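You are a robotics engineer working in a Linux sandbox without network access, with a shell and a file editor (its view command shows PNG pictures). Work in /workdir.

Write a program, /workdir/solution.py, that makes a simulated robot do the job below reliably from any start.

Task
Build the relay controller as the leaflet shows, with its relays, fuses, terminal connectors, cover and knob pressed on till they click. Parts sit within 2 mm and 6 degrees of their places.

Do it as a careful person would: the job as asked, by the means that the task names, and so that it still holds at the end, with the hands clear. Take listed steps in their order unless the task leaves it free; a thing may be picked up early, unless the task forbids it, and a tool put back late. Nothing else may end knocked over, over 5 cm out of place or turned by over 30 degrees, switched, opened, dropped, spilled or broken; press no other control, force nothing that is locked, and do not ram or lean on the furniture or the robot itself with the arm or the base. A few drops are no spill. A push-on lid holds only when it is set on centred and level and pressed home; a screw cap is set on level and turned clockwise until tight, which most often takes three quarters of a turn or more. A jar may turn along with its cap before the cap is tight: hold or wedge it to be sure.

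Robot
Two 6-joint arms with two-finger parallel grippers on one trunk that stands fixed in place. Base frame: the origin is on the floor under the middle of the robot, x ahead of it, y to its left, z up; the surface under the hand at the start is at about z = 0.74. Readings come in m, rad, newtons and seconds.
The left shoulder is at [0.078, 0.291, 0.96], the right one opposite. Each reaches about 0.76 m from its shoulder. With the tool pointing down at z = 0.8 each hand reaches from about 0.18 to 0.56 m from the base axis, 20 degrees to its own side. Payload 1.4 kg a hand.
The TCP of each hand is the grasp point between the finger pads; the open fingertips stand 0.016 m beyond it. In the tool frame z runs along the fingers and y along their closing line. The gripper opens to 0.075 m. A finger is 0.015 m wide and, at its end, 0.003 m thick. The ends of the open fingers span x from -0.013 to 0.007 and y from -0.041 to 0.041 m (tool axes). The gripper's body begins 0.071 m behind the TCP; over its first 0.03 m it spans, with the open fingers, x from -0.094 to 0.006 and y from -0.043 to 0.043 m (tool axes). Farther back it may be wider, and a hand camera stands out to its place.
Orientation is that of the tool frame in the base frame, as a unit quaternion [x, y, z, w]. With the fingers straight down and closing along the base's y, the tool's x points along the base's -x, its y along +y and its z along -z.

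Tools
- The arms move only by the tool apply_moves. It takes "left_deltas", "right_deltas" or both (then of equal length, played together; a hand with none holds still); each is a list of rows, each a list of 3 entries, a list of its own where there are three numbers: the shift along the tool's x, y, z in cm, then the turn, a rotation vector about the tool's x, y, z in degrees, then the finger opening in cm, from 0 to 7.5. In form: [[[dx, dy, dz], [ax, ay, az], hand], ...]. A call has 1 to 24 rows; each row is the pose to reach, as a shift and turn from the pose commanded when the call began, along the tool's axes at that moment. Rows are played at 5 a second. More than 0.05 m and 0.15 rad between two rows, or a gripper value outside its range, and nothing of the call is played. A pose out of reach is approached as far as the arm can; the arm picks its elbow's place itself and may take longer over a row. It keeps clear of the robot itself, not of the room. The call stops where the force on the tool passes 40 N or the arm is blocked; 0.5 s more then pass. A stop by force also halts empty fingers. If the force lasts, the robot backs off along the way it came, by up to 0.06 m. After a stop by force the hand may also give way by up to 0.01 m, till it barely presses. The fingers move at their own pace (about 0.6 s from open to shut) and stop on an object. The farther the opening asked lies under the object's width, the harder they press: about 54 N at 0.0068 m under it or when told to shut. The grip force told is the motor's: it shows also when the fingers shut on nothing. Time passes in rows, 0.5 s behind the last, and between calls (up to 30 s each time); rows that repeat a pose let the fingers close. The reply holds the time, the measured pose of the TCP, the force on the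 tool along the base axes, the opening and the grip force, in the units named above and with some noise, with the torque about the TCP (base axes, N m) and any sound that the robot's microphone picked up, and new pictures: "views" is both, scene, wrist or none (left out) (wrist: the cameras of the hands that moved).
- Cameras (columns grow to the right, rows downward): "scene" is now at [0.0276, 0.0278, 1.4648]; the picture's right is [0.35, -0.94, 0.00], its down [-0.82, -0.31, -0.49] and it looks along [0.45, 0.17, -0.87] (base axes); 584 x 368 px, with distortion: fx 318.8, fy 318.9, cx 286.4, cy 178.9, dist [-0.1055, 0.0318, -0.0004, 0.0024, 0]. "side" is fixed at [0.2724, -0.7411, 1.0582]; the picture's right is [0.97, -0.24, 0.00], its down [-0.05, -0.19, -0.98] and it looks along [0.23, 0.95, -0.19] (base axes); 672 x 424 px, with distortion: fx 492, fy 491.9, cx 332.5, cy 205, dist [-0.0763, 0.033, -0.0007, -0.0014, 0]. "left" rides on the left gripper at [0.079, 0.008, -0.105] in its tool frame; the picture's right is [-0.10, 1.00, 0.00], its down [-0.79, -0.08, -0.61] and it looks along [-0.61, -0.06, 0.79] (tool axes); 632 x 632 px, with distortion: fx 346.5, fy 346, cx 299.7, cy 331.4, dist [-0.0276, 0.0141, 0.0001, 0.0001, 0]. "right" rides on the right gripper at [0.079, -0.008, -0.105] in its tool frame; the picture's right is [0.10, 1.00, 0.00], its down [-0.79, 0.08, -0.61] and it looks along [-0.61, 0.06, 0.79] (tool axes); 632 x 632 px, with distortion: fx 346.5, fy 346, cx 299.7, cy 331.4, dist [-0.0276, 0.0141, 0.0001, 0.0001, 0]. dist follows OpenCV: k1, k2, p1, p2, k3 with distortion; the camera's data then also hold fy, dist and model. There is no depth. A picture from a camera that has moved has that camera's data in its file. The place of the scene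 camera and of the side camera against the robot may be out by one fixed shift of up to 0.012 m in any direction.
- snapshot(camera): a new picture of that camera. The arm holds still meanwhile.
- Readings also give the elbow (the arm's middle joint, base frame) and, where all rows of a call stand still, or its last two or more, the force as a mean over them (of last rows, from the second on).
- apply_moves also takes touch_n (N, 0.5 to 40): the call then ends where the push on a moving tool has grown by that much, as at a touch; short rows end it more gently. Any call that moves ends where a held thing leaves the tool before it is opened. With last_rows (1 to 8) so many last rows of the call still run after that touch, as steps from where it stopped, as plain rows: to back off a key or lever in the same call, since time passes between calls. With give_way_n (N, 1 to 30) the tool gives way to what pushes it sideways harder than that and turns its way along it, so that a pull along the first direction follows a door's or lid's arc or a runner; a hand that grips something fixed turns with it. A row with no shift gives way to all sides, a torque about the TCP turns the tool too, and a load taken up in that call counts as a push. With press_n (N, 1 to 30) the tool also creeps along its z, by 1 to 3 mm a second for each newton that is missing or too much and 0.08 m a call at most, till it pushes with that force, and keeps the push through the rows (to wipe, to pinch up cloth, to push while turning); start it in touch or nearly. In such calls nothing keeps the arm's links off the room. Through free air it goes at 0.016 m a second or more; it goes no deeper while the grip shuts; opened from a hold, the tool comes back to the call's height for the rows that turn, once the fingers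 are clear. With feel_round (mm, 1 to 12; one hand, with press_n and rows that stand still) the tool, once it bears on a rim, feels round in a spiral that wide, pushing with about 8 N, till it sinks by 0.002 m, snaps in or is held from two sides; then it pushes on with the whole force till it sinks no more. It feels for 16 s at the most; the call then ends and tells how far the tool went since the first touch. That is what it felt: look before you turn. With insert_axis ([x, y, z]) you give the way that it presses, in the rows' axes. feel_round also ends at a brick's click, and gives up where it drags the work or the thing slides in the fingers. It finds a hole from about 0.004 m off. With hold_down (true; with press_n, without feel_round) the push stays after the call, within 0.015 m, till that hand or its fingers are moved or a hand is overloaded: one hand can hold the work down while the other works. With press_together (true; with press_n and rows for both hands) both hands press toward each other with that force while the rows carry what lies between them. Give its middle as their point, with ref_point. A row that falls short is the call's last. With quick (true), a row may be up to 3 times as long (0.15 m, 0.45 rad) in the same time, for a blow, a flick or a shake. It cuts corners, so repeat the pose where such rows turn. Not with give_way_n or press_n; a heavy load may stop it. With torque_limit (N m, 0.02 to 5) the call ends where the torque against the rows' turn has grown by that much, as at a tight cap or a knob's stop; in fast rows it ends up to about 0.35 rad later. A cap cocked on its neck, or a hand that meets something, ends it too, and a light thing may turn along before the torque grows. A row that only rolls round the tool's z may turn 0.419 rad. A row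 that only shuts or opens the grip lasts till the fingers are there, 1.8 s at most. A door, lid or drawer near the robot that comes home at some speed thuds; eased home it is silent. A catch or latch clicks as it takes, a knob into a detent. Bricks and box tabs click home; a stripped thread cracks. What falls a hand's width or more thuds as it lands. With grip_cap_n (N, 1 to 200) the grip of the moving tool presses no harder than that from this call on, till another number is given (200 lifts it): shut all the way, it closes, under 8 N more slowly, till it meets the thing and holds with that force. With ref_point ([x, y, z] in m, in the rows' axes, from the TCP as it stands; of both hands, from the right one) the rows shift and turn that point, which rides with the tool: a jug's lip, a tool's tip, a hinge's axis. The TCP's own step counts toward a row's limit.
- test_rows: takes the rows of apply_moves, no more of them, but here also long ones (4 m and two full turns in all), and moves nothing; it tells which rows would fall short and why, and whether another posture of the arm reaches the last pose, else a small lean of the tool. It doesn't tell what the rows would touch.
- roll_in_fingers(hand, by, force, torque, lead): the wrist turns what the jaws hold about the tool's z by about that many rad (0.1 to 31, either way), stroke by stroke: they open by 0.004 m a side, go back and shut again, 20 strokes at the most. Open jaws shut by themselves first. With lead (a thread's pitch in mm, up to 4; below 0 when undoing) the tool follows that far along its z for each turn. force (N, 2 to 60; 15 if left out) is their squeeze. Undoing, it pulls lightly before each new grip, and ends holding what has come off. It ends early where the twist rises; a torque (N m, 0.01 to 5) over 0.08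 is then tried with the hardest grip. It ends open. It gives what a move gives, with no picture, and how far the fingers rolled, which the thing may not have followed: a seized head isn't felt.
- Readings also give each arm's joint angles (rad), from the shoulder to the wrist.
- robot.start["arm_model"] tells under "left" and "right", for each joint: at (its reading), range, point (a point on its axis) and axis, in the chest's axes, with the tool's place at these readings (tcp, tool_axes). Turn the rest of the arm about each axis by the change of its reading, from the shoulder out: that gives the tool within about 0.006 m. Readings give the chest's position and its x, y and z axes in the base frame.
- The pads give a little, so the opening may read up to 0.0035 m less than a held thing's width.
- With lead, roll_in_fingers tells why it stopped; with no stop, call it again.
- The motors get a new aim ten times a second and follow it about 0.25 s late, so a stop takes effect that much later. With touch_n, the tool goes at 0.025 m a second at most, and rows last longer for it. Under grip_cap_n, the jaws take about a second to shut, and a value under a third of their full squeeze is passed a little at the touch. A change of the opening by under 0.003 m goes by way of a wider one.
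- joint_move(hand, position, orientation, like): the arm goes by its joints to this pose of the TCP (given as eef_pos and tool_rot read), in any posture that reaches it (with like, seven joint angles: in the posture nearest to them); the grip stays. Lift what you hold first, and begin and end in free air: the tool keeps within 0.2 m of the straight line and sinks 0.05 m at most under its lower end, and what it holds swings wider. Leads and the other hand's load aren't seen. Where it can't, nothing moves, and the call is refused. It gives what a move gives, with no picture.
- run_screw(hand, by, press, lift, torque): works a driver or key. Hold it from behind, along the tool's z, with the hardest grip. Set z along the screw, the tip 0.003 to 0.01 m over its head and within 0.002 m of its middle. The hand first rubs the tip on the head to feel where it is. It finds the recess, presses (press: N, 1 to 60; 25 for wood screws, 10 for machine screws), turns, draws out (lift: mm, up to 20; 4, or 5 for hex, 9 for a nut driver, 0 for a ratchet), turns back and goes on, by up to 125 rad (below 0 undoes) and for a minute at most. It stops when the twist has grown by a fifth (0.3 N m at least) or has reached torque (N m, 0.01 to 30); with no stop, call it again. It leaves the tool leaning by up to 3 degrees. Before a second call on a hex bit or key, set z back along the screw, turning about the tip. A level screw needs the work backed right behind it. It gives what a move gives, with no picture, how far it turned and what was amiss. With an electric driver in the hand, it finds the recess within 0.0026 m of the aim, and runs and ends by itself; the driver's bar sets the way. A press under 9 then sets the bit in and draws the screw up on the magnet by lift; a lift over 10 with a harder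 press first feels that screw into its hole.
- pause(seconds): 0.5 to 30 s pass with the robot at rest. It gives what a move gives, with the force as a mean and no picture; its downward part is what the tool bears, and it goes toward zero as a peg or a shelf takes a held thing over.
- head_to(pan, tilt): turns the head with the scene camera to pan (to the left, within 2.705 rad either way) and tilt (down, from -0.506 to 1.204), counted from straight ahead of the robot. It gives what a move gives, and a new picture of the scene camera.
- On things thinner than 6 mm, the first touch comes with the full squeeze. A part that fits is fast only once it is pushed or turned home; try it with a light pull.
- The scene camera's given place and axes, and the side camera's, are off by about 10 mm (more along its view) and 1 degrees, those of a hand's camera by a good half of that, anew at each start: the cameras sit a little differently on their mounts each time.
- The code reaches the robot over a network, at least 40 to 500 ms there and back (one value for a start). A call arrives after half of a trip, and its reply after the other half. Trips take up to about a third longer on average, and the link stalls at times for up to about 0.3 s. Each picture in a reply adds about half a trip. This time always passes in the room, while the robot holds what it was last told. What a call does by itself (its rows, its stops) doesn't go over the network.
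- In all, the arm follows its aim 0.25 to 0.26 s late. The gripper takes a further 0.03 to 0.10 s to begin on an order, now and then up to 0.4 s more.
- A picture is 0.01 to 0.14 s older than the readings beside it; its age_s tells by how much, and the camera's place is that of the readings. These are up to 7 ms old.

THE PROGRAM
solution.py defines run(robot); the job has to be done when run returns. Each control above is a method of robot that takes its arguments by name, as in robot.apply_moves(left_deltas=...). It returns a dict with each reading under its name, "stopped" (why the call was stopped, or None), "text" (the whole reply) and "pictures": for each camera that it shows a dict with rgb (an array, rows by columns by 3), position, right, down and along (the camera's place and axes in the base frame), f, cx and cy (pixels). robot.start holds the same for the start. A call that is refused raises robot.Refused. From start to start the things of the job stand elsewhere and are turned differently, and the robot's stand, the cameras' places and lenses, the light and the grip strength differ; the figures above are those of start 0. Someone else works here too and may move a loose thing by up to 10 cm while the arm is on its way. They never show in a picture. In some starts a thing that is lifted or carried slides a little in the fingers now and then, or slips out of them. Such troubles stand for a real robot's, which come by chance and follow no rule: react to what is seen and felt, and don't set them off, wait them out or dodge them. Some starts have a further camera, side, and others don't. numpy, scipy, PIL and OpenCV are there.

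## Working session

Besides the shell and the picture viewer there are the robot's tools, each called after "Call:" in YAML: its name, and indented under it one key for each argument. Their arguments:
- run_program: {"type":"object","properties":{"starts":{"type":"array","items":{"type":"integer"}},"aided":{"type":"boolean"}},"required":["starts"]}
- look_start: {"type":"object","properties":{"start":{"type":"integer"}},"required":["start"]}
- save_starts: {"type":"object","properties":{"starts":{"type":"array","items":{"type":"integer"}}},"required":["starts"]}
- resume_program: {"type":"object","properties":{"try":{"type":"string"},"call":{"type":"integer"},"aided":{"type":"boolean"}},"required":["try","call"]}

Start 0 reads:
clock: 0.0
left_eef_pos: [0.2915, 0.1648, 0.9775]
left_tool_rot: [0.001, 1.0, 0.003, 0.002]
left_force: [0.3, 0.3, 0.1]
left_torque: [0.0, -0.01, 0.03]
left_finger_gap: 0.0748
left_grasp_force: 0.3
left_joint angles: [0.459, 0.131, 0.0, 1.695, 1.314, 1.576, 0.457]
left_elbow: [0.1068, 0.2769, 1.2206]
right_eef_pos: [0.306, -0.1349, 0.9566]
right_tool_rot: [0.002, 1.0, 0.004, 0.001]
right_force: [0.7, 0.7, 0.4]
right_torque: [-0.02, 0.01, -0.02]
right_finger_gap: 0.0749
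right_grasp_force: 0.0
right_joint angles: [0.515, 0.232, 0.0, 1.658, 1.246, 1.564, 0.517]
right_elbow: [0.1333, -0.2609, 1.2196]
chest position: [0.0001, -0.0001, 0.9601]
chest axes: [[1.0, -0.0004, 0.0], [0.0004, 1.0, 0.0], [0.0, 0.0, 1.0]]
head pan, tilt: [0.36, 1.065]
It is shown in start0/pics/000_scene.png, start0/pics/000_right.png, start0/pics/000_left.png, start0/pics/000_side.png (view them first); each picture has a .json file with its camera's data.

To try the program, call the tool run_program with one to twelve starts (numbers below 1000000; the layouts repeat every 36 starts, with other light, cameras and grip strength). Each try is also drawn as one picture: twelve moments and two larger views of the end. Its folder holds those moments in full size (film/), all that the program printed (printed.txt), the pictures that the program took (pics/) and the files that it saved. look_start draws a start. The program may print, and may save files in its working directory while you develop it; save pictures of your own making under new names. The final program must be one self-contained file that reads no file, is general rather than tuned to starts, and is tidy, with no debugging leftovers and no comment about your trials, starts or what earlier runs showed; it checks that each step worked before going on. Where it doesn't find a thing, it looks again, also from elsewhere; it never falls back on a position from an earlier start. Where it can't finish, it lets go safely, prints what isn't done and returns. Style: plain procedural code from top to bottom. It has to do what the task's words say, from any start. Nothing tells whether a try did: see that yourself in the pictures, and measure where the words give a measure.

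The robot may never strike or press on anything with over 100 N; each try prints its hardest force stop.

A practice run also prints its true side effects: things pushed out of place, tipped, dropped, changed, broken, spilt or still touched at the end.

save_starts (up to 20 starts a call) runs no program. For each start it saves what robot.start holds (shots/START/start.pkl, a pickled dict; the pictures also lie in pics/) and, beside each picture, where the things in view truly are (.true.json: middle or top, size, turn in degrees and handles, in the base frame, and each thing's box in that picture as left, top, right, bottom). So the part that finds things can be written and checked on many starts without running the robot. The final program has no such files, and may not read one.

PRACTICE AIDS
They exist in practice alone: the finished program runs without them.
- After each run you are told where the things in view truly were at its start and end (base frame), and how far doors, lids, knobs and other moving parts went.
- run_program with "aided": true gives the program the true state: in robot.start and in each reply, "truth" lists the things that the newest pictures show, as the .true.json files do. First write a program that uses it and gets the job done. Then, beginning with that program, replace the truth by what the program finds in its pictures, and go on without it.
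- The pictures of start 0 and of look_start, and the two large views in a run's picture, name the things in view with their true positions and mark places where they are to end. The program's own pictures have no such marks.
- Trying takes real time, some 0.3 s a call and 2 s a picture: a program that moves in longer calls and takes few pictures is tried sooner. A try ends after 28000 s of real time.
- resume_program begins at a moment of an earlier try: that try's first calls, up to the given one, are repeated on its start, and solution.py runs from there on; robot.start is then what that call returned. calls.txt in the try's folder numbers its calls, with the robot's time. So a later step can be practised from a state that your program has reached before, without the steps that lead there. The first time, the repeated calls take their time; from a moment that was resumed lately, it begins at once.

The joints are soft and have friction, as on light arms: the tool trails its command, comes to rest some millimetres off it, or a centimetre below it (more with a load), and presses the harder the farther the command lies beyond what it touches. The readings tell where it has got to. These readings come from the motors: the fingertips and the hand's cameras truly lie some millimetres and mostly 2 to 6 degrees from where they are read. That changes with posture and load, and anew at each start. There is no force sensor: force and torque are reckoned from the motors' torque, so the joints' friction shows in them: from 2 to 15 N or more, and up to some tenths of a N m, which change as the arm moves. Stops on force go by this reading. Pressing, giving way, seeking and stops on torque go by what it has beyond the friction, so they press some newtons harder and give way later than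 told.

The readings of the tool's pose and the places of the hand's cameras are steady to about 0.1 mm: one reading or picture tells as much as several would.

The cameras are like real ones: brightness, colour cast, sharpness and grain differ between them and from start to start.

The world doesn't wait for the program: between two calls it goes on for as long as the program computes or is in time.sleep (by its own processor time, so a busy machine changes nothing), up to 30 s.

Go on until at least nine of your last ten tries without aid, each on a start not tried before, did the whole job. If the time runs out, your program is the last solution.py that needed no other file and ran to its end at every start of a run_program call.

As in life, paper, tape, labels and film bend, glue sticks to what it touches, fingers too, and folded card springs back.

```bash
cd /workdir; ls -laR . | head -50; cat start0/pics/*.json; nproc; python3 -c "import cv2, scipy, numpy; print(cv2.__version__, scipy.__version__, numpy.__version__)"
```

```text
.:
total 16
drwxr-xr-x  4 agent agent 4096 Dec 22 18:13 .
drwxr-xr-x 22 root  root  4096 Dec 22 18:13 ..
drwxr-xr-x  2 agent agent 4096 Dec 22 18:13 pics
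drwxr-xr-x  3 agent agent 4096 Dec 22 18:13 start0

./pics:
total 8
drwxr-xr-x 2 agent agent 4096 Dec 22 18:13 .
drwxr-xr-x 4 agent agent 4096 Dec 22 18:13 ..

./start0:
total 12
drwxr-xr-x 3 agent agent 4096 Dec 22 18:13 .
drwxr-xr-x 4 agent agent 4096 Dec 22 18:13 ..
drwxr-xr-x 2 agent agent 4096 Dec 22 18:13 pics

./start0/pics:
total 1656
drwxr-xr-x 2 agent agent   4096 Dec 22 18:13 .
drwxr-xr-x 3 agent agent   4096 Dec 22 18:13 ..
-rw-r--r-- 1 agent agent    276 Jan  1  1970 000_left.json
-rw-r--r-- 1 agent agent 506412 Jan  1  1970 000_left.png
-rw-r--r-- 1 agent agent    276 Jan  1  1970 000_right.json
-rw-r--r-- 1 agent agent 477125 Jan  1  1970 000_right.png
-rw-r--r-- 1 agent agent    276 Jan  1  1970 000_scene.json
-rw-r--r-- 1 agent agent 297332 Jan  1  1970 000_scene.png
-rw-r--r-- 1 agent agent    278 Jan  1  1970 000_side.json
-rw-r--r-- 1 agent agent 381914 Jan  1  1970 000_side.png
{"position": [0.2118, 0.1721, 1.0828], "right": [0.1008, 0.9949, 0.0055], "down": [0.7841, -0.0829, 0.615], "along": [0.6123, -0.0578, -0.7885], "f": 346.5, "cx": 299.7, "cy": 331.4, "fy": 346.0, "dist": [-0.0276, 0.0141, 0.0001, 0.0001, 0], "model": "radial", "age_s": 0.026}{"position": [0.2265, -0.1439, 1.0615], "right": [-0.0941, 0.9956, 0.0082], "down": [0.7856, 0.0692, 0.615], "along": [0.6116, 0.0643, -0.7885], "f": 346.5, "cx": 299.7, "cy": 331.4, "fy": 346.0, "dist": [-0.0276, 0.0141, 0.0001, 0.0001, 0], "model": "radial", "age_s": 0.026}{"position": [0.0276, 0.0278, 1.4648], "right": [0.3522, -0.9359, 0.0], "down": [-0.8182, -0.3079, -0.4854], "along": [0.4543, 0.171, -0.8743], "f": 318.8, "cx": 286.4, "cy": 178.9, "fy": 318.9, "dist": [-0.1055, 0.0318, -0.0004, 0.0024, 0], "model": "radial", "age_s": 0.042}{"position": [0.2724, -0.7411, 1.0582], "right": [0.9713, -0.2378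, 0.0], "down": [-0.0455, -0.1859, -0.9815], "along": [0.2334, 0.9533, -0.1914], "f": 492.0, "cx": 332.5, "cy": 205.0, "fy": 491.9, "dist": [-0.0763, 0.033, -0.0007, -0.0014, 0], "model": "radial", "age_s": 0.115}2
4.12.0 1.16.1 2.3.5
```

View /workdir/start0/pics/000_scene.png

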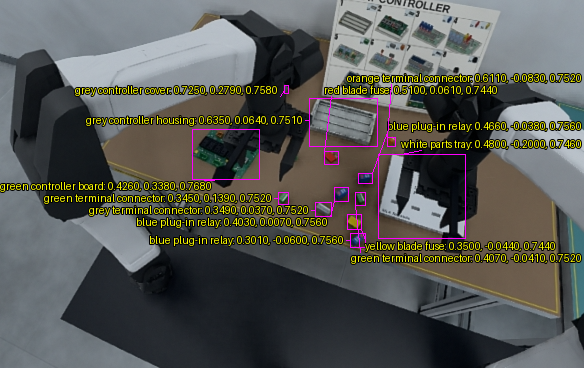

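View /workdir/start0/pics/000_right.png

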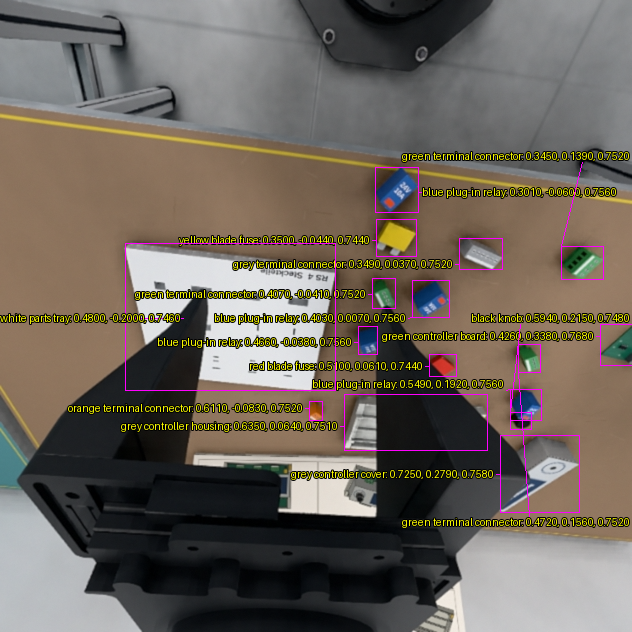

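View /workdir/start0/pics/000_left.png

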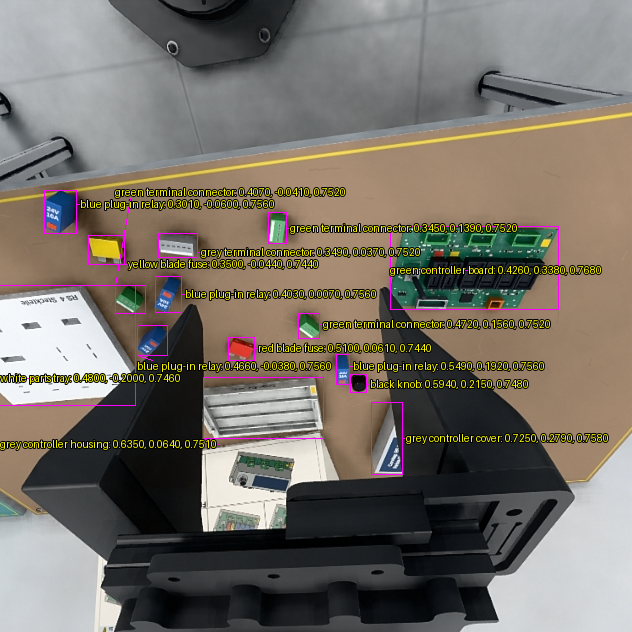

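View /workdir/start0/pics/000_side.png

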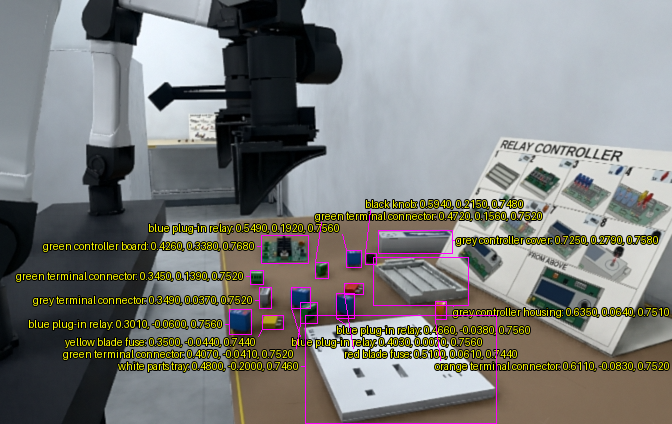

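Call:
save_starts:
  starts: [0,1,2,3,4,5,6,7,8,9,10,11,12,13,14,15,16,17,18,19]

```text
shots/0: start.pkl, pics/000_scene.true.json, pics/000_right.true.json, pics/000_left.true.json, pics/000_side.true.json
shots/1: start.pkl, pics/000_scene.true.json, pics/000_right.true.json, pics/000_left.true.json, pics/000_side.true.json
shots/2: start.pkl, pics/000_scene.true.json, pics/000_right.true.json, pics/000_left.true.json, pics/000_side.true.json
shots/3: start.pkl, pics/000_scene.true.json, pics/000_right.true.json, pics/000_left.true.json, pics/000_side.true.json
shots/4: start.pkl, pics/000_scene.true.json, pics/000_right.true.json, pics/000_left.true.json, pics/000_side.true.json
shots/5: start.pkl, pics/000_scene.true.json, pics/000_right.true.json, pics/000_left.true.json, pics/000_side.true.json
shots/6: start.pkl, pics/000_scene.true.json, pics/000_right.true.json, pics/000_left.true.json, pics/000_side.true.json
shots/7: start.pkl, pics/000_scene.true.json, pics/000_right.true.json, pics/000_left.true.json, pics/000_side.true.json
shots/8: start.pkl, pics/000_scene.true.json, pics/000_right.true.json, pics/000_left.true.json, pics/000_side.true.json
shots/9: start.pkl, pics/000_scene.true.json, pics/000_right.true.json, pics/000_left.true.json, pics/000_side.true.json
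shots/10: start.pkl, pics/000_scene.true.json, pics/000_right.true.json, pics/000_left.true.json, pics/000_side.true.json
shots/11: start.pkl, pics/000_scene.true.json, pics/000_right.true.json, pics/000_left.true.json, pics/000_side.true.json
shots/12: start.pkl, pics/000_scene.true.json, pics/000_right.true.json, pics/000_left.true.json, pics/000_side.true.json
shots/13: start.pkl, pics/000_scene.true.json, pics/000_right.true.json, pics/000_left.true.json, pics/000_side.true.json
shots/14: start.pkl, pics/000_scene.true.json, pics/000_right.true.json, pics/000_left.true.json, pics/000_side.true.json
shots/15: start.pkl, pics/000_scene.true.json, pics/000_right.true.json, pics/000_left.true.json, pics/000_side.true.json
shots/16: start.pkl, pics/000_scene.true.json, pics/000_right.true.json, pics/000_left.true.json, pics/000_side.true.json
shots/17: start.pkl, pics/000_scene.true.json, pics/000_right.true.json, pics/000_left.true.json, pics/000_side.true.json
shots/18: start.pkl, pics/000_scene.true.json, pics/000_right.true.json, pics/000_left.true.json, pics/000_side.true.json
shots/19: start.pkl, pics/000_scene.true.json, pics/000_right.true.json, pics/000_left.true.json, pics/000_side.true.json
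```

Call:
look_start:
  start: 1

```text
clock: 0.0
left_eef_pos: [0.28, 0.1784, 1.0134]
left_tool_rot: [0.003, 1.0, 0.009, -0.011]
left_force: [1.5, 0.2, 0.0]
left_torque: [-0.03, -0.02, -0.01]
left_finger_gap: 0.0752
left_grasp_force: 0.1
left_joint angles: [0.436, 0.101, 0.0, 1.59, 1.478, 1.576, 0.431]
left_elbow: [0.1047, 0.2795, 1.2273]
right_eef_pos: [0.2625, -0.0779, 0.9829]
right_tool_rot: [-0.001, 1.0, 0.0, 0.003]
right_force: [0.0, -0.4, -0.6]
right_torque: [-0.01, 0.02, -0.01]
right_finger_gap: 0.0751
right_grasp_force: 0.1
right_joint angles: [0.737, 0.225, 0.0, 1.56, 1.353, 1.574, 0.733]
right_elbow: [0.1163, -0.2498, 1.2171]
chest position: [0.0, 0.0001, 0.96]
chest axes: [[1.0, -0.0004, 0.0], [0.0004, 1.0, 0.0], [0.0, 0.0, 1.0]]
head pan, tilt: [0.162, 1.077]
pictures: runs/002_start1/pics/000_scene.png, runs/002_start1/pics/000_right.png, runs/002_start1/pics/000_left.png, runs/002_start1/pics/000_side.png
```

```bash
cd /workdir; ls -R runs shots/0; cat shots/0/pics/000_left.true.json; echo; python3 -c "
import pickle
s=pickle.load(open('shots/0/start.pkl','rb'))
for k,v in s.items():
    if k=='pictures':
        for n,p in v.items(): print(n,{a:(b if a!='rgb' else b.shape) for a,b in p.items()})
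    else: print(k,':',v)
"
```

```text
runs:
002_start1

runs/002_start1:
pics

runs/002_start1/pics:
000_left.json
000_left.png
000_right.json
000_right.png
000_scene.json
000_scene.png
000_side.json
000_side.png

shots/0:
pics
start.pkl

shots/0/pics:
000_left.json
000_left.png
000_left.true.json
000_right.json
000_right.png
000_right.true.json
000_scene.json
000_scene.png
000_scene.true.json
000_side.json
000_side.png
000_side.true.json
{"time_s": 0.0, "things": [{"name": "grey controller housing", "centre": [0.635, 0.064, 0.751], "size": [0.18, 0.108, 0.022], "yaw": -89.0, "tilt": 0, "foot_top_z": [0.74, 0.762], "box": [203, 377, 323, 438]}, {"name": "green controller board", "centre": [0.426, 0.338, 0.768], "size": [0.16, 0.1, 0.056], "yaw": -98.0, "tilt": 0, "foot_top_z": [0.74, 0.796], "box": [390, 226, 558, 309]}, {"name": "blue plug-in relay", "centre": [0.549, 0.192, 0.756], "size": [0.014, 0.029, 0.032], "yaw": 84.0, "tilt": 0, "foot_top_z": [0.74, 0.772], "box": [336, 354, 349, 384]}, {"name": "blue plug-in relay", "centre": [0.466, -0.038, 0.756], "size": [0.014, 0.029, 0.032], "yaw": -150.0, "tilt": 0, "foot_top_z": [0.74, 0.772], "box": [137, 325, 167, 355]}, {"name": "blue plug-in relay", "centre": [0.403, 0.007, 0.756], "size": [0.014, 0.029, 0.032], "yaw": -129.0, "tilt": 0, "foot_top_z": [0.74, 0.772], "box": [155, 276, 181, 312]}, {"name": "blue plug-in relay", "centre": [0.301, -0.06, 0.756], "size": [0.014, 0.029, 0.032], "yaw": 55.0, "tilt": 0, "foot_top_z": [0.74, 0.772], "box": [44, 190, 76, 233]}, {"name": "yellow blade fuse", "centre": [0.35, -0.044, 0.744], "size": [0.009, 0.029, 0.029], "yaw": 165.0, "tilt": 90, "foot_top_z": [0.74, 0.749], "box": [88, 235, 124, 264]}, {"name": "red blade fuse", "centre": [0.51, 0.061, 0.744], "size": [0.009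, 0.029, 0.029], "yaw": 147.0, "tilt": 90, "foot_top_z": [0.74, 0.749], "box": [228, 337, 254, 360]}, {"name": "green terminal connector", "centre": [0.345, 0.139, 0.752], "size": [0.023, 0.014, 0.024], "yaw": -16.0, "tilt": 0, "foot_top_z": [0.74, 0.764], "box": [268, 212, 286, 243]}, {"name": "green terminal connector", "centre": [0.407, -0.041, 0.752], "size": [0.023, 0.014, 0.024], "yaw": 36.0, "tilt": 0, "foot_top_z": [0.74, 0.764], "box": [115, 285, 145, 313]}, {"name": "green terminal connector", "centre": [0.472, 0.156, 0.752], "size": [0.023, 0.014, 0.024], "yaw": 38.0, "tilt": 0, "foot_top_z": [0.74, 0.764], "box": [298, 313, 319, 338]}, {"name": "orange terminal connector", "centre": [0.611, -0.083, 0.752], "size": [0.013, 0.014, 0.024], "yaw": -130.0, "tilt": 0, "foot_top_z": [0.74, 0.764]}, {"name": "grey terminal connector", "centre": [0.349, 0.037, 0.752], "size": [0.033, 0.014, 0.024], "yaw": -105.0, "tilt": 0, "foot_top_z": [0.74, 0.764], "box": [158, 233, 197, 257]}, {"name": "grey controller cover", "centre": [0.725, 0.279, 0.758], "size": [0.17, 0.054, 0.037], "yaw": 169.0, "tilt": 0, "foot_top_z": [0.74, 0.777], "box": [371, 402, 402, 474]}, {"name": "black knob", "centre": [0.594, 0.215, 0.748], "size": [0.022, 0.022, 0.016], "yaw": 177.0, "tilt": 0, "foot_top_z": [0.74, 0.756], "box": [350, 374, 366, 392]}, {"name": "white parts tray", "centre": [0.48, -0.2, 0.746], "size": [0.21, 0.18, 0.013], "yaw": -90.0, "tilt": 0, "foot_top_z": [0.74, 0.753], "box": [-35, 285, 135, 405]}]}
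stopped : None
text : clock: 0.0
left_eef_pos: [0.2915, 0.1648, 0.9775]
left_tool_rot: [0.001, 1.0, 0.003, 0.002]
left_force: [0.3, 0.3, 0.1]
left_torque: [0.0, -0.01, 0.03]
left_finger_gap: 0.0748
left_grasp_force: 0.3
left_joint angles: [0.459, 0.131, 0.0, 1.695, 1.314, 1.576, 0.457]
left_elbow: [0.1068, 0.2769, 1.2206]
right_eef_pos: [0.306, -0.1349, 0.9566]
right_tool_rot: [0.002, 1.0, 0.004, 0.001]
right_force: [0.7, 0.7, 0.4]
right_torque: [-0.02, 0.01, -0.02]
right_finger_gap: 0.0749
right_grasp_force: 0.0
right_joint angles: [0.515, 0.232, 0.0, 1.658, 1.246, 1.564, 0.517]
right_elbow: [0.1333, -0.2609, 1.2196]
chest position: [0.0001, -0.0001, 0.9601]
chest axes: [[1.0, -0.0004, 0.0], [0.0004, 1.0, 0.0], [0.0, 0.0, 1.0]]
head pan, tilt: [0.36, 1.065]
clock : 0.0
left_eef_pos : [0.2915, 0.1648, 0.9775]
left_tool_rot : [0.001, 1.0, 0.003, 0.002]
left_force : [0.3, 0.3, 0.1]
left_torque : [0.0, -0.01, 0.03]
left_finger_gap : 0.0748
left_grasp_force : 0.3
left_joint angles : [0.459, 0.131, 0.0, 1.695, 1.314, 1.576, 0.457]
left_elbow : [0.1068, 0.2769, 1.2206]
right_eef_pos : [0.306, -0.1349, 0.9566]
right_tool_rot : [0.002, 1.0, 0.004, 0.001]
right_force : [0.7, 0.7, 0.4]
right_torque : [-0.02, 0.01, -0.02]
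right_finger_gap : 0.0749
right_grasp_force : 0.0
right_joint angles : [0.515, 0.232, 0.0, 1.658, 1.246, 1.564, 0.517]
right_elbow : [0.1333, -0.2609, 1.2196]
chest position : [0.0001, -0.0001, 0.9601]
chest axes : [[1.0, -0.0004, 0.0], [0.0004, 1.0, 0.0], [0.0, 0.0, 1.0]]
head pan, tilt : [0.36, 1.065]
scene {'position': array([0.0276, 0.0278, 1.4648]), 'right': array([ 0.3522, -0.9359,  0.    ]), 'down': array([-0.8182, -0.3079, -0.4854]), 'along': array([ 0.4543,  0.171 , -0.8743]), 'f': 318.8, 'cx': 286.4, 'cy': 178.9, 'fy': 318.9, 'dist': array([-0.1055,  0.0318, -0.0004,  0.0024,  0.    ]), 'model': 'radial', 'age_s': 0.042, 'rgb': (368, 584, 3)}
right {'position': array([ 0.2265, -0.1439,  1.0615]), 'right': array([-0.0941,  0.9956,  0.0082]), 'down': array([0.7856, 0.0692, 0.615 ]), 'along': array([ 0.6116,  0.0643, -0.7885]), 'f': 346.5, 'cx': 299.7, 'cy': 331.4, 'fy': 346.0, 'dist': array([-0.0276,  0.0141,  0.0001,  0.0001,  0.    ]), 'model': 'radial', 'age_s': 0.026, 'rgb': (632, 632, 3)}
left {'position': array([0.2118, 0.1721, 1.0828]), 'right': array([0.1008, 0.9949, 0.0055]), 'down': array([ 0.7841, -0.0829,  0.615 ]), 'along': array([ 0.6123, -0.0578, -0.7885]), 'f': 346.5, 'cx': 299.7, 'cy': 331.4, 'fy': 346.0, 'dist': array([-0.0276,  0.0141,  0.0001,  0.0001,  0.    ]), 'model': 'radial', 'age_s': 0.026, 'rgb': (632, 632, 3)}
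side {'position': array([ 0.2724, -0.7411,  1.0582]), 'right': array([ 0.9713, -0.2378,  0.    ]), 'down': array([-0.0455, -0.1859, -0.9815]), 'along': array([ 0.2334,  0.9533, -0.1914]), 'f': 492.0, 'cx': 332.5, 'cy': 205.0, 'fy': 491.9, 'dist': array([-0.0763,  0.033 , -0.0007, -0.0014,  0.    ]), 'model': 'radial', 'age_s': 0.115, 'rgb': (424, 672, 3)}
arm_model : {'left': {'at': [0.45989, 0.13107, 0.0, 1.69489, 1.31458, 1.5769, 0.4578], 'range': [[-2.58309, 3.01942], [-1.53589, 2.05949], [0.0, 0.0], [0.03491, 3.05433], [-1.53589, 1.53589], [0.03491, 3.10669], [-2.05949, 2.05949]], 'point': [[0.06, 0.3, -0.0409], [0.0779, 0.2911, 0.0], [0.0779, 0.2911, 0.0], [0.1088, 0.2758, 0.2617], [0.3348, 0.1639, 0.258], [0.3703, 0.1463, 0.184], [0.335, 0.164, 0.1487]], 'axis': [[0.0, 0.0, -1.0], [0.4438, 0.8961, 0.0], [0.0, 0.0, 0.0], [0.4438, 0.8961, 0.0], [0.4438, 0.8961, 0.0], [0.8961, -0.4438, 0.0011], [-0.0037, -0.005, 1.0]], 'slides': [False, False, False, False, False, False, False], 'tcp': [0.2915, 0.1648, 0.0175], 'tool_axes': [[-1.0, 0.0021, -0.0037], [0.0021, 1.0, 0.005], [0.0037, 0.005, -1.0]]}, 'right': {'at': [0.51417, 0.23248, 0.0, 1.65771, 1.24547, 1.56434, 0.51662], 'range': [[-2.58309, 3.01942], [-1.53589, 2.05949], [0.0, 0.0], [0.03491, 3.05433], [-1.53589, 1.53589], [0.03491, 3.10669], [-2.05949, 2.05949]], 'point': [[0.06, -0.3, -0.0409], [0.0774, -0.2901, 0.0], [0.0774, -0.2901, 0.0], [0.1304, -0.2602, 0.2569], [0.3493, -0.1366, 0.2369], [0.3841, -0.1169, 0.1632], [0.3498, -0.1361, 0.1276]], 'axis': [[0.0, 0.0, 1.0], [-0.4918, 0.8707, 0.0], [0.0, 0.0, 0.0], [-0.4918, 0.8707, 0.0], [-0.4918, 0.8707, 0.0], [-0.8707, -0.4918, -0.006], [0.0021, 0.0085, -1.0]], 'slides': [False, False, False, False, False, False, False], 'tcp': [0.306, -0.1348, -0.0034], 'tool_axes':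 [[-1.0, 0.0024, -0.002], [0.0024, 1.0, 0.0085], [0.0021, 0.0085, -1.0]]}}
```

View /workdir/runs/002_start1/pics/000_scene.png

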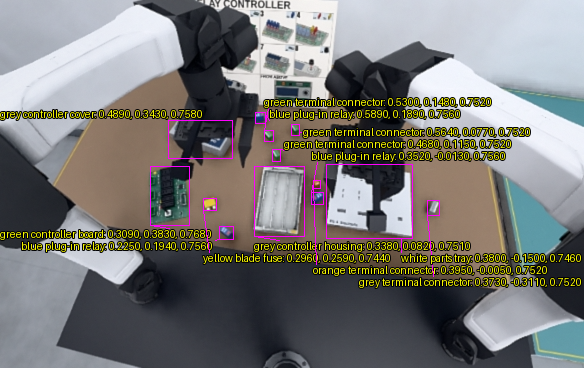

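View /workdir/runs/002_start1/pics/000_side.png

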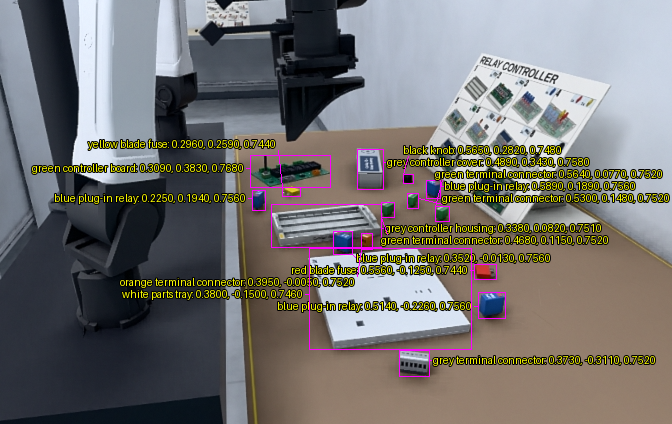

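Call:
save_starts:
  starts: [20,21,22,23,24,25,26,27,28,29,30,31,32,33,34,35]

```text
shots/20: start.pkl, pics/000_scene.true.json, pics/000_right.true.json, pics/000_left.true.json, pics/000_side.true.json
shots/21: start.pkl, pics/000_scene.true.json, pics/000_right.true.json, pics/000_left.true.json, pics/000_side.true.json
shots/22: start.pkl, pics/000_scene.true.json, pics/000_right.true.json, pics/000_left.true.json, pics/000_side.true.json
shots/23: start.pkl, pics/000_scene.true.json, pics/000_right.true.json, pics/000_left.true.json, pics/000_side.true.json
shots/24: start.pkl, pics/000_scene.true.json, pics/000_right.true.json, pics/000_left.true.json, pics/000_side.true.json
shots/25: start.pkl, pics/000_scene.true.json, pics/000_right.true.json, pics/000_left.true.json, pics/000_side.true.json
shots/26: start.pkl, pics/000_scene.true.json, pics/000_right.true.json, pics/000_left.true.json, pics/000_side.true.json
shots/27: start.pkl, pics/000_scene.true.json, pics/000_right.true.json, pics/000_left.true.json, pics/000_side.true.json
shots/28: start.pkl, pics/000_scene.true.json, pics/000_right.true.json, pics/000_left.true.json, pics/000_side.true.json
shots/29: start.pkl, pics/000_scene.true.json, pics/000_right.true.json, pics/000_left.true.json, pics/000_side.true.json
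shots/30: start.pkl, pics/000_scene.true.json, pics/000_right.true.json, pics/000_left.true.json, pics/000_side.true.json
shots/31: start.pkl, pics/000_scene.true.json, pics/000_right.true.json, pics/000_left.true.json, pics/000_side.true.json
shots/32: start.pkl, pics/000_scene.true.json, pics/000_right.true.json, pics/000_left.true.json, pics/000_side.true.json
shots/33: start.pkl, pics/000_scene.true.json, pics/000_right.true.json, pics/000_left.true.json, pics/000_side.true.json
shots/34: start.pkl, pics/000_scene.true.json, pics/000_right.true.json, pics/000_left.true.json, pics/000_side.true.json
shots/35: start.pkl, pics/000_scene.true.json, pics/000_right.true.json, pics/000_left.true.json, pics/000_side.true.json
```

```bash
cd /workdir; mkdir -p tools; cat > tools/lay.py <<'E'
import json,glob,pickle,numpy as np,cv2
def things(s):
    T={}
    for f in glob.glob(f'/workdir/shots/{s}/pics/*.true.json'):
        for t in json.load(open(f))['things']:
            T[(t['name'],tuple(t['centre']))]=t
    return sorted(T.values(),key=lambda t:t['name'])
if __name__=='__main__':
  ims=[]
  for s in range(36):
    T=things(s)
    st=pickle.load(open(f'shots/{s}/start.pkl','rb'))
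    print(s,len(T),list(st['pictures']),[ (t['name'].split()[-1][:4],t['centre'],t['yaw'],t['tilt']) for t in T if 'controller' in t['name'] or 'tray' in t['name']], [(t['name'],t['tilt']) for t in T if t['tilt'] and 'fuse' not in t['name']],[t['tilt'] for t in T if 'fuse' in t['name']])
    im=np.full((270,400,3),255,np.uint8)
    def P(x,y): return (int(200-y*330),int(270-x*300))
    for t in T:
        a=np.radians(t['yaw']);c=np.array(t['centre'][:2]);sx,sy=t['size'][:2]
        if t['tilt']: sx=sy
        R=np.array([[np.cos(a),-np.sin(a)],[np.sin(a),np.cos(a)]])
        pts=[P(*(c+R@np.array([i*sx/2,j*sy/2]))) for i,j in((1,1),(1,-1),(-1,-1),(-1,1))]
        col={'blue':(255,0,0),'green':(0,160,0),'grey':(120,120,120),'red':(0,0,255),'yellow':(0,200,220),'orange':(0,120,255),'black':(0,0,0),'white':(220,220,220)}[t['name'].split()[0]]
        cv2.fillPoly(im,[np.array(pts)],col)
        if 'controller' in t['name']: cv2.line(im,P(*c),P(*(c+R@np.array([sx/2,0]))),(0,0,255),1)
    for y in(.3,-.3): cv2.circle(im,P(.06,y),4,(0,0,0),-1); cv2.circle(im,P(.06,y),int(.55*315),(200,200,200),1)
    cv2.putText(im,str(s),(5,20),0,.6,(0,0,0));cv2.rectangle(im,(0,0),(399,269),(0,0,0))
    ims.append(im)
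  cv2.imwrite('lay_a.png',np.vstack([np.hstack(ims[i:i+4]) for i in range(0,20,4)]))
  cv2.imwrite('lay_b.png',np.vstack([np.hstack(ims[i:i+4]) for i in range(20,36,4)]))
E
sleep 5; python3 tools/lay.py
```

```text
0 16 ['scene', 'right', 'left', 'side'] [('boar', [0.426, 0.338, 0.768], -98.0, 0), ('cove', [0.725, 0.279, 0.758], 169.0, 0), ('hous', [0.635, 0.064, 0.751], -89.0, 0), ('tray', [0.48, -0.2, 0.746], -90.0, 0)] [] [90, 90]
1 16 ['scene', 'right', 'left', 'side'] [('boar', [0.309, 0.383, 0.768], -157.0, 0), ('cove', [0.489, 0.343, 0.758], 77.0, 0), ('hous', [0.338, 0.082, 0.751], 3.0, 0), ('tray', [0.38, -0.15, 0.746], -90.0, 0)] [] [90, 90]
2 16 ['scene', 'right', 'left', 'side'] [('boar', [0.333, 0.436, 0.768], -91.0, 0), ('cove', [0.527, 0.274, 0.758], -22.0, 0), ('hous', [0.428, 0.057, 0.751], -92.0, 0), ('tray', [0.38, -0.2, 0.746], -90.0, 0)] [] [90, 90]
3 16 ['scene', 'right', 'left', 'side'] [('boar', [0.301, 0.413, 0.768], 12.0, 0), ('cove', [0.455, 0.422, 0.758], 75.0, 0), ('hous', [0.364, 0.178, 0.751], -163.0, 0), ('tray', [0.38, -0.2, 0.746], -90.0, 0)] [] [90, 90]
4 16 ['scene', 'right', 'left', 'side'] [('boar', [0.369, 0.426, 0.768], -179.0, 0), ('cove', [0.447, 0.205, 0.758], -178.0, 0), ('hous', [0.569, 0.32, 0.751], -4.0, 0), ('tray', [0.48, -0.05, 0.746], -90.0, 0)] [('blue plug-in relay', 90)] [90, 90]
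5 16 ['scene', 'right', 'left', 'side'] [('boar', [0.341, 0.484, 0.768], 119.0, 0), ('cove', [0.351, 0.329, 0.758], -180.0, 0), ('hous', [0.42, 0.161, 0.751], 73.0, 0), ('tray', [0.38, -0.1, 0.746], -90.0, 0)] [] [90, 90]
6 16 ['scene', 'right', 'left', 'side'] [('boar', [0.379, 0.589, 0.768], 69.0, 0), ('cove', [0.425, 0.348, 0.758], 1.0, 0), ('hous', [0.437, 0.178, 0.751], -91.0, 0), ('tray', [0.43, -0.1, 0.746], -90.0, 0)] [] [90, 90]
7 16 ['scene', 'right', 'left', 'side'] [('boar', [0.288, 0.461, 0.768], -96.0, 0), ('cove', [0.52, 0.606, 0.758], -19.0, 0), ('hous', [0.469, 0.28, 0.751], -178.0, 0), ('tray', [0.38, -0.05, 0.746], -90.0, 0)] [('blue plug-in relay', 90), ('orange terminal connector', 90)] [90, 90]
8 16 ['scene', 'right', 'left', 'side'] [('boar', [0.368, 0.445, 0.768], -30.0, 0), ('cove', [0.595, 0.504, 0.758], 59.0, 0), ('hous', [0.503, 0.178, 0.751], 159.0, 0), ('tray', [0.43, -0.1, 0.746], -90.0, 0)] [] [90, 90]
9 16 ['scene', 'right', 'left', 'side'] [('boar', [0.38, 0.526, 0.768], 130.0, 0), ('cove', [0.579, 0.409, 0.758], -61.0, 0), ('hous', [0.397, 0.261, 0.751], 177.0, 0), ('tray', [0.43, -0.1, 0.746], -90.0, 0)] [] [90, 90]
10 16 ['scene', 'right', 'left', 'side'] [('boar', [0.273, 0.383, 0.768], 77.0, 0), ('cove', [0.374, 0.573, 0.758], -10.0, 0), ('hous', [0.389, 0.173, 0.751], 66.0, 0), ('tray', [0.38, -0.1, 0.746], -90.0, 0)] [] [109, 90]
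11 16 ['scene', 'right', 'left', 'side'] [('boar', [0.284, 0.483, 0.768], 93.0, 0), ('cove', [0.454, 0.357, 0.758], -173.0, 0), ('hous', [0.435, 0.175, 0.751], 149.0, 0), ('tray', [0.38, -0.05, 0.746], -90.0, 0)] [('blue plug-in relay', 90)] [90, 90]
12 16 ['scene', 'right', 'left', 'side'] [('boar', [0.563, 0.384, 0.768], -171.0, 0), ('cove', [0.395, 0.447, 0.758], -105.0, 0), ('hous', [0.507, 0.117, 0.751], -70.0, 0), ('tray', [0.38, -0.15, 0.746], -90.0, 0)] [('blue plug-in relay', 90), ('blue plug-in relay', 90)] [90, 90]
13 16 ['scene', 'right', 'left', 'side'] [('boar', [0.313, 0.2, 0.768], -119.0, 0), ('cove', [0.5, 0.271, 0.758], -16.0, 0), ('hous', [0.525, 0.1, 0.751], -156.0, 0), ('tray', [0.43, -0.15, 0.746], -90.0, 0)] [] [90, 90]
14 16 ['scene', 'right', 'left', 'side'] [('boar', [0.297, 0.361, 0.768], -83.0, 0), ('cove', [0.511, 0.363, 0.758], 29.0, 0), ('hous', [0.496, 0.161, 0.751], 172.0, 0), ('tray', [0.38, -0.1, 0.746], -90.0, 0)] [] [90, 90]
15 16 ['scene', 'right', 'left', 'side'] [('boar', [0.358, 0.489, 0.768], 81.0, 0), ('cove', [0.582, 0.542, 0.758], 58.0, 0), ('hous', [0.595, 0.227, 0.751], 15.0, 0), ('tray', [0.48, -0.1, 0.746], -90.0, 0)] [] [90, 90]
16 16 ['scene', 'right', 'left', 'side'] [('boar', [0.386, 0.446, 0.768], 129.0, 0), ('cove', [0.598, 0.403, 0.758], 73.0, 0), ('hous', [0.344, 0.184, 0.751], -151.0, 0), ('tray', [0.444, -0.037, 0.746], -97.0, 0)] [('blue plug-in relay', 90)] [90, 90]
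17 16 ['scene', 'right', 'left', 'side'] [('boar', [0.384, 0.205, 0.768], -74.0, 0), ('cove', [0.498, 0.386, 0.758], 153.0, 0), ('hous', [0.53, 0.078, 0.751], -90.0, 0), ('tray', [0.48, -0.2, 0.746], -90.0, 0)] [] [90, 90]
18 16 ['scene', 'right', 'left', 'side'] [('boar', [0.361, 0.501, 0.768], -49.0, 0), ('cove', [0.549, 0.425, 0.758], 55.0, 0), ('hous', [0.372, 0.255, 0.751], 85.0, 0), ('tray', [0.43, -0.05, 0.746], -90.0, 0)] [('orange terminal connector', 90)] [90, 90]
19 16 ['scene', 'right', 'left', 'side'] [('boar', [0.53, 0.505, 0.768], -91.0, 0), ('cove', [0.694, 0.367, 0.758], 73.0, 0), ('hous', [0.57, 0.17, 0.751], -90.0, 0), ('tray', [0.53, -0.1, 0.746], -90.0, 0)] [] [90, 90]
20 16 ['scene', 'right', 'left', 'side'] [('boar', [0.397, 0.441, 0.768], -111.0, 0), ('cove', [0.709, 0.525, 0.758], -171.0, 0), ('hous', [0.607, 0.329, 0.751], 124.0, 0), ('tray', [0.48, -0.05, 0.746], -90.0, 0)] [] [90, 90]
21 16 ['scene', 'right', 'left', 'side'] [('boar', [0.418, 0.536, 0.768], -134.0, 0), ('cove', [0.574, 0.296, 0.758], 14.0, 0), ('hous', [0.565, 0.118, 0.751], 53.0, 0), ('tray', [0.48, -0.15, 0.746], -90.0, 0)] [] [90, 90]
22 16 ['scene', 'right', 'left', 'side'] [('boar', [0.336, 0.439, 0.768], 168.0, 0), ('cove', [0.539, 0.406, 0.758], -146.0, 0), ('hous', [0.468, 0.167, 0.751], -45.0, 0), ('tray', [0.421, -0.095, 0.746], -90.0, 0)] [] [90, 90]
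23 16 ['scene', 'right', 'left', 'side'] [('boar', [0.394, 0.389, 0.768], 151.0, 0), ('cove', [0.555, 0.496, 0.758], 105.0, 0), ('hous', [0.479, 0.168, 0.751], -85.0, 0), ('tray', [0.43, -0.15, 0.746], -90.0, 0)] [('blue plug-in relay', 90)] [90, 90]
24 16 ['scene', 'right', 'left', 'side'] [('boar', [0.322, 0.513, 0.768], -93.0, 0), ('cove', [0.546, 0.308, 0.758], 99.0, 0), ('hous', [0.318, 0.168, 0.751], 3.0, 0), ('tray', [0.38, -0.15, 0.746], -90.0, 0)] [] [90, 90]
25 16 ['scene', 'right', 'left', 'side'] [('boar', [0.356, 0.333, 0.768], 4.0, 0), ('cove', [0.54, 0.489, 0.758], -16.0, 0), ('hous', [0.529, 0.105, 0.751], 168.0, 0), ('tray', [0.43, -0.1, 0.746], -90.0, 0)] [] [90, 90]
26 16 ['scene', 'right', 'left', 'side'] [('boar', [0.298, 0.49, 0.768], 85.0, 0), ('cove', [0.514, 0.347, 0.758], -78.0, 0), ('hous', [0.489, 0.131, 0.751], -88.0, 0), ('tray', [0.43, -0.1, 0.746], -90.0, 0)] [] [90, 90]
27 16 ['scene', 'right', 'left', 'side'] [('boar', [0.332, 0.607, 0.768], -69.0, 0), ('cove', [0.422, 0.453, 0.758], 6.0, 0), ('hous', [0.306, 0.207, 0.751], -6.0, 0), ('tray', [0.38, -0.05, 0.746], -90.0, 0)] [('orange terminal connector', 90)] [90, 90]
28 16 ['scene', 'right', 'left', 'side'] [('boar', [0.307, 0.62, 0.768], -90.0, 0), ('cove', [0.496, 0.48, 0.758], 89.0, 0), ('hous', [0.422, 0.27, 0.751], -175.0, 0), ('tray', [0.38, -0.05, 0.746], -90.0, 0)] [('blue plug-in relay', 90)] [90, 90]
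29 16 ['scene', 'right', 'left', 'side'] [('boar', [0.356, 0.436, 0.768], -114.0, 0), ('cove', [0.492, 0.367, 0.758], -93.0, 0), ('hous', [0.441, 0.105, 0.751], -98.0, 0), ('tray', [0.43, -0.2, 0.746], -90.0, 0)] [] [90, 0]
30 16 ['scene', 'right', 'left', 'side'] [('boar', [0.32, 0.38, 0.768], 28.0, 0), ('cove', [0.499, 0.425, 0.758], 69.0, 0), ('hous', [0.349, 0.153, 0.751], -175.0, 0), ('tray', [0.38, -0.15, 0.746], -90.0, 0)] [] [90, 90]
31 16 ['scene', 'right', 'left', 'side'] [('boar', [0.27, 0.464, 0.768], -66.0, 0), ('cove', [0.522, 0.53, 0.758], -127.0, 0), ('hous', [0.412, 0.237, 0.751], -88.0, 0), ('tray', [0.368, -0.034, 0.746], -95.0, 0)] [('orange terminal connector', 90)] [110, 90]
32 16 ['scene', 'right', 'left', 'side'] [('boar', [0.356, 0.484, 0.768], 20.0, 0), ('cove', [0.603, 0.521, 0.758], -87.0, 0), ('hous', [0.475, 0.213, 0.751], 9.0, 0), ('tray', [0.43, -0.05, 0.746], -90.0, 0)] [] [90, 90]
33 16 ['scene', 'right', 'left', 'side'] [('boar', [0.305, 0.365, 0.768], 109.0, 0), ('cove', [0.447, 0.566, 0.758], -139.0, 0), ('hous', [0.599, 0.277, 0.751], -107.0, 0), ('tray', [0.424, 0.001, 0.746], -88.0, 0)] [('blue plug-in relay', 90)] [90, 90]
34 16 ['scene', 'right', 'left', 'side'] [('boar', [0.455, 0.342, 0.768], 29.0, 0), ('cove', [0.283, 0.22, 0.758], 107.0, 0), ('hous', [0.558, 0.103, 0.751], 142.0, 0), ('tray', [0.43, -0.15, 0.746], -90.0, 0)] [('green terminal connector', 90)] [90, 90]
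35 16 ['scene', 'right', 'left', 'side'] [('boar', [0.267, 0.585, 0.768], -120.0, 0), ('cove', [0.46, 0.553, 0.758], 170.0, 0), ('hous', [0.432, 0.363, 0.751], 16.0, 0), ('tray', [0.372, 0.008, 0.746], -90.0, 0)] [('blue plug-in relay', 90)] [90, 90]
```

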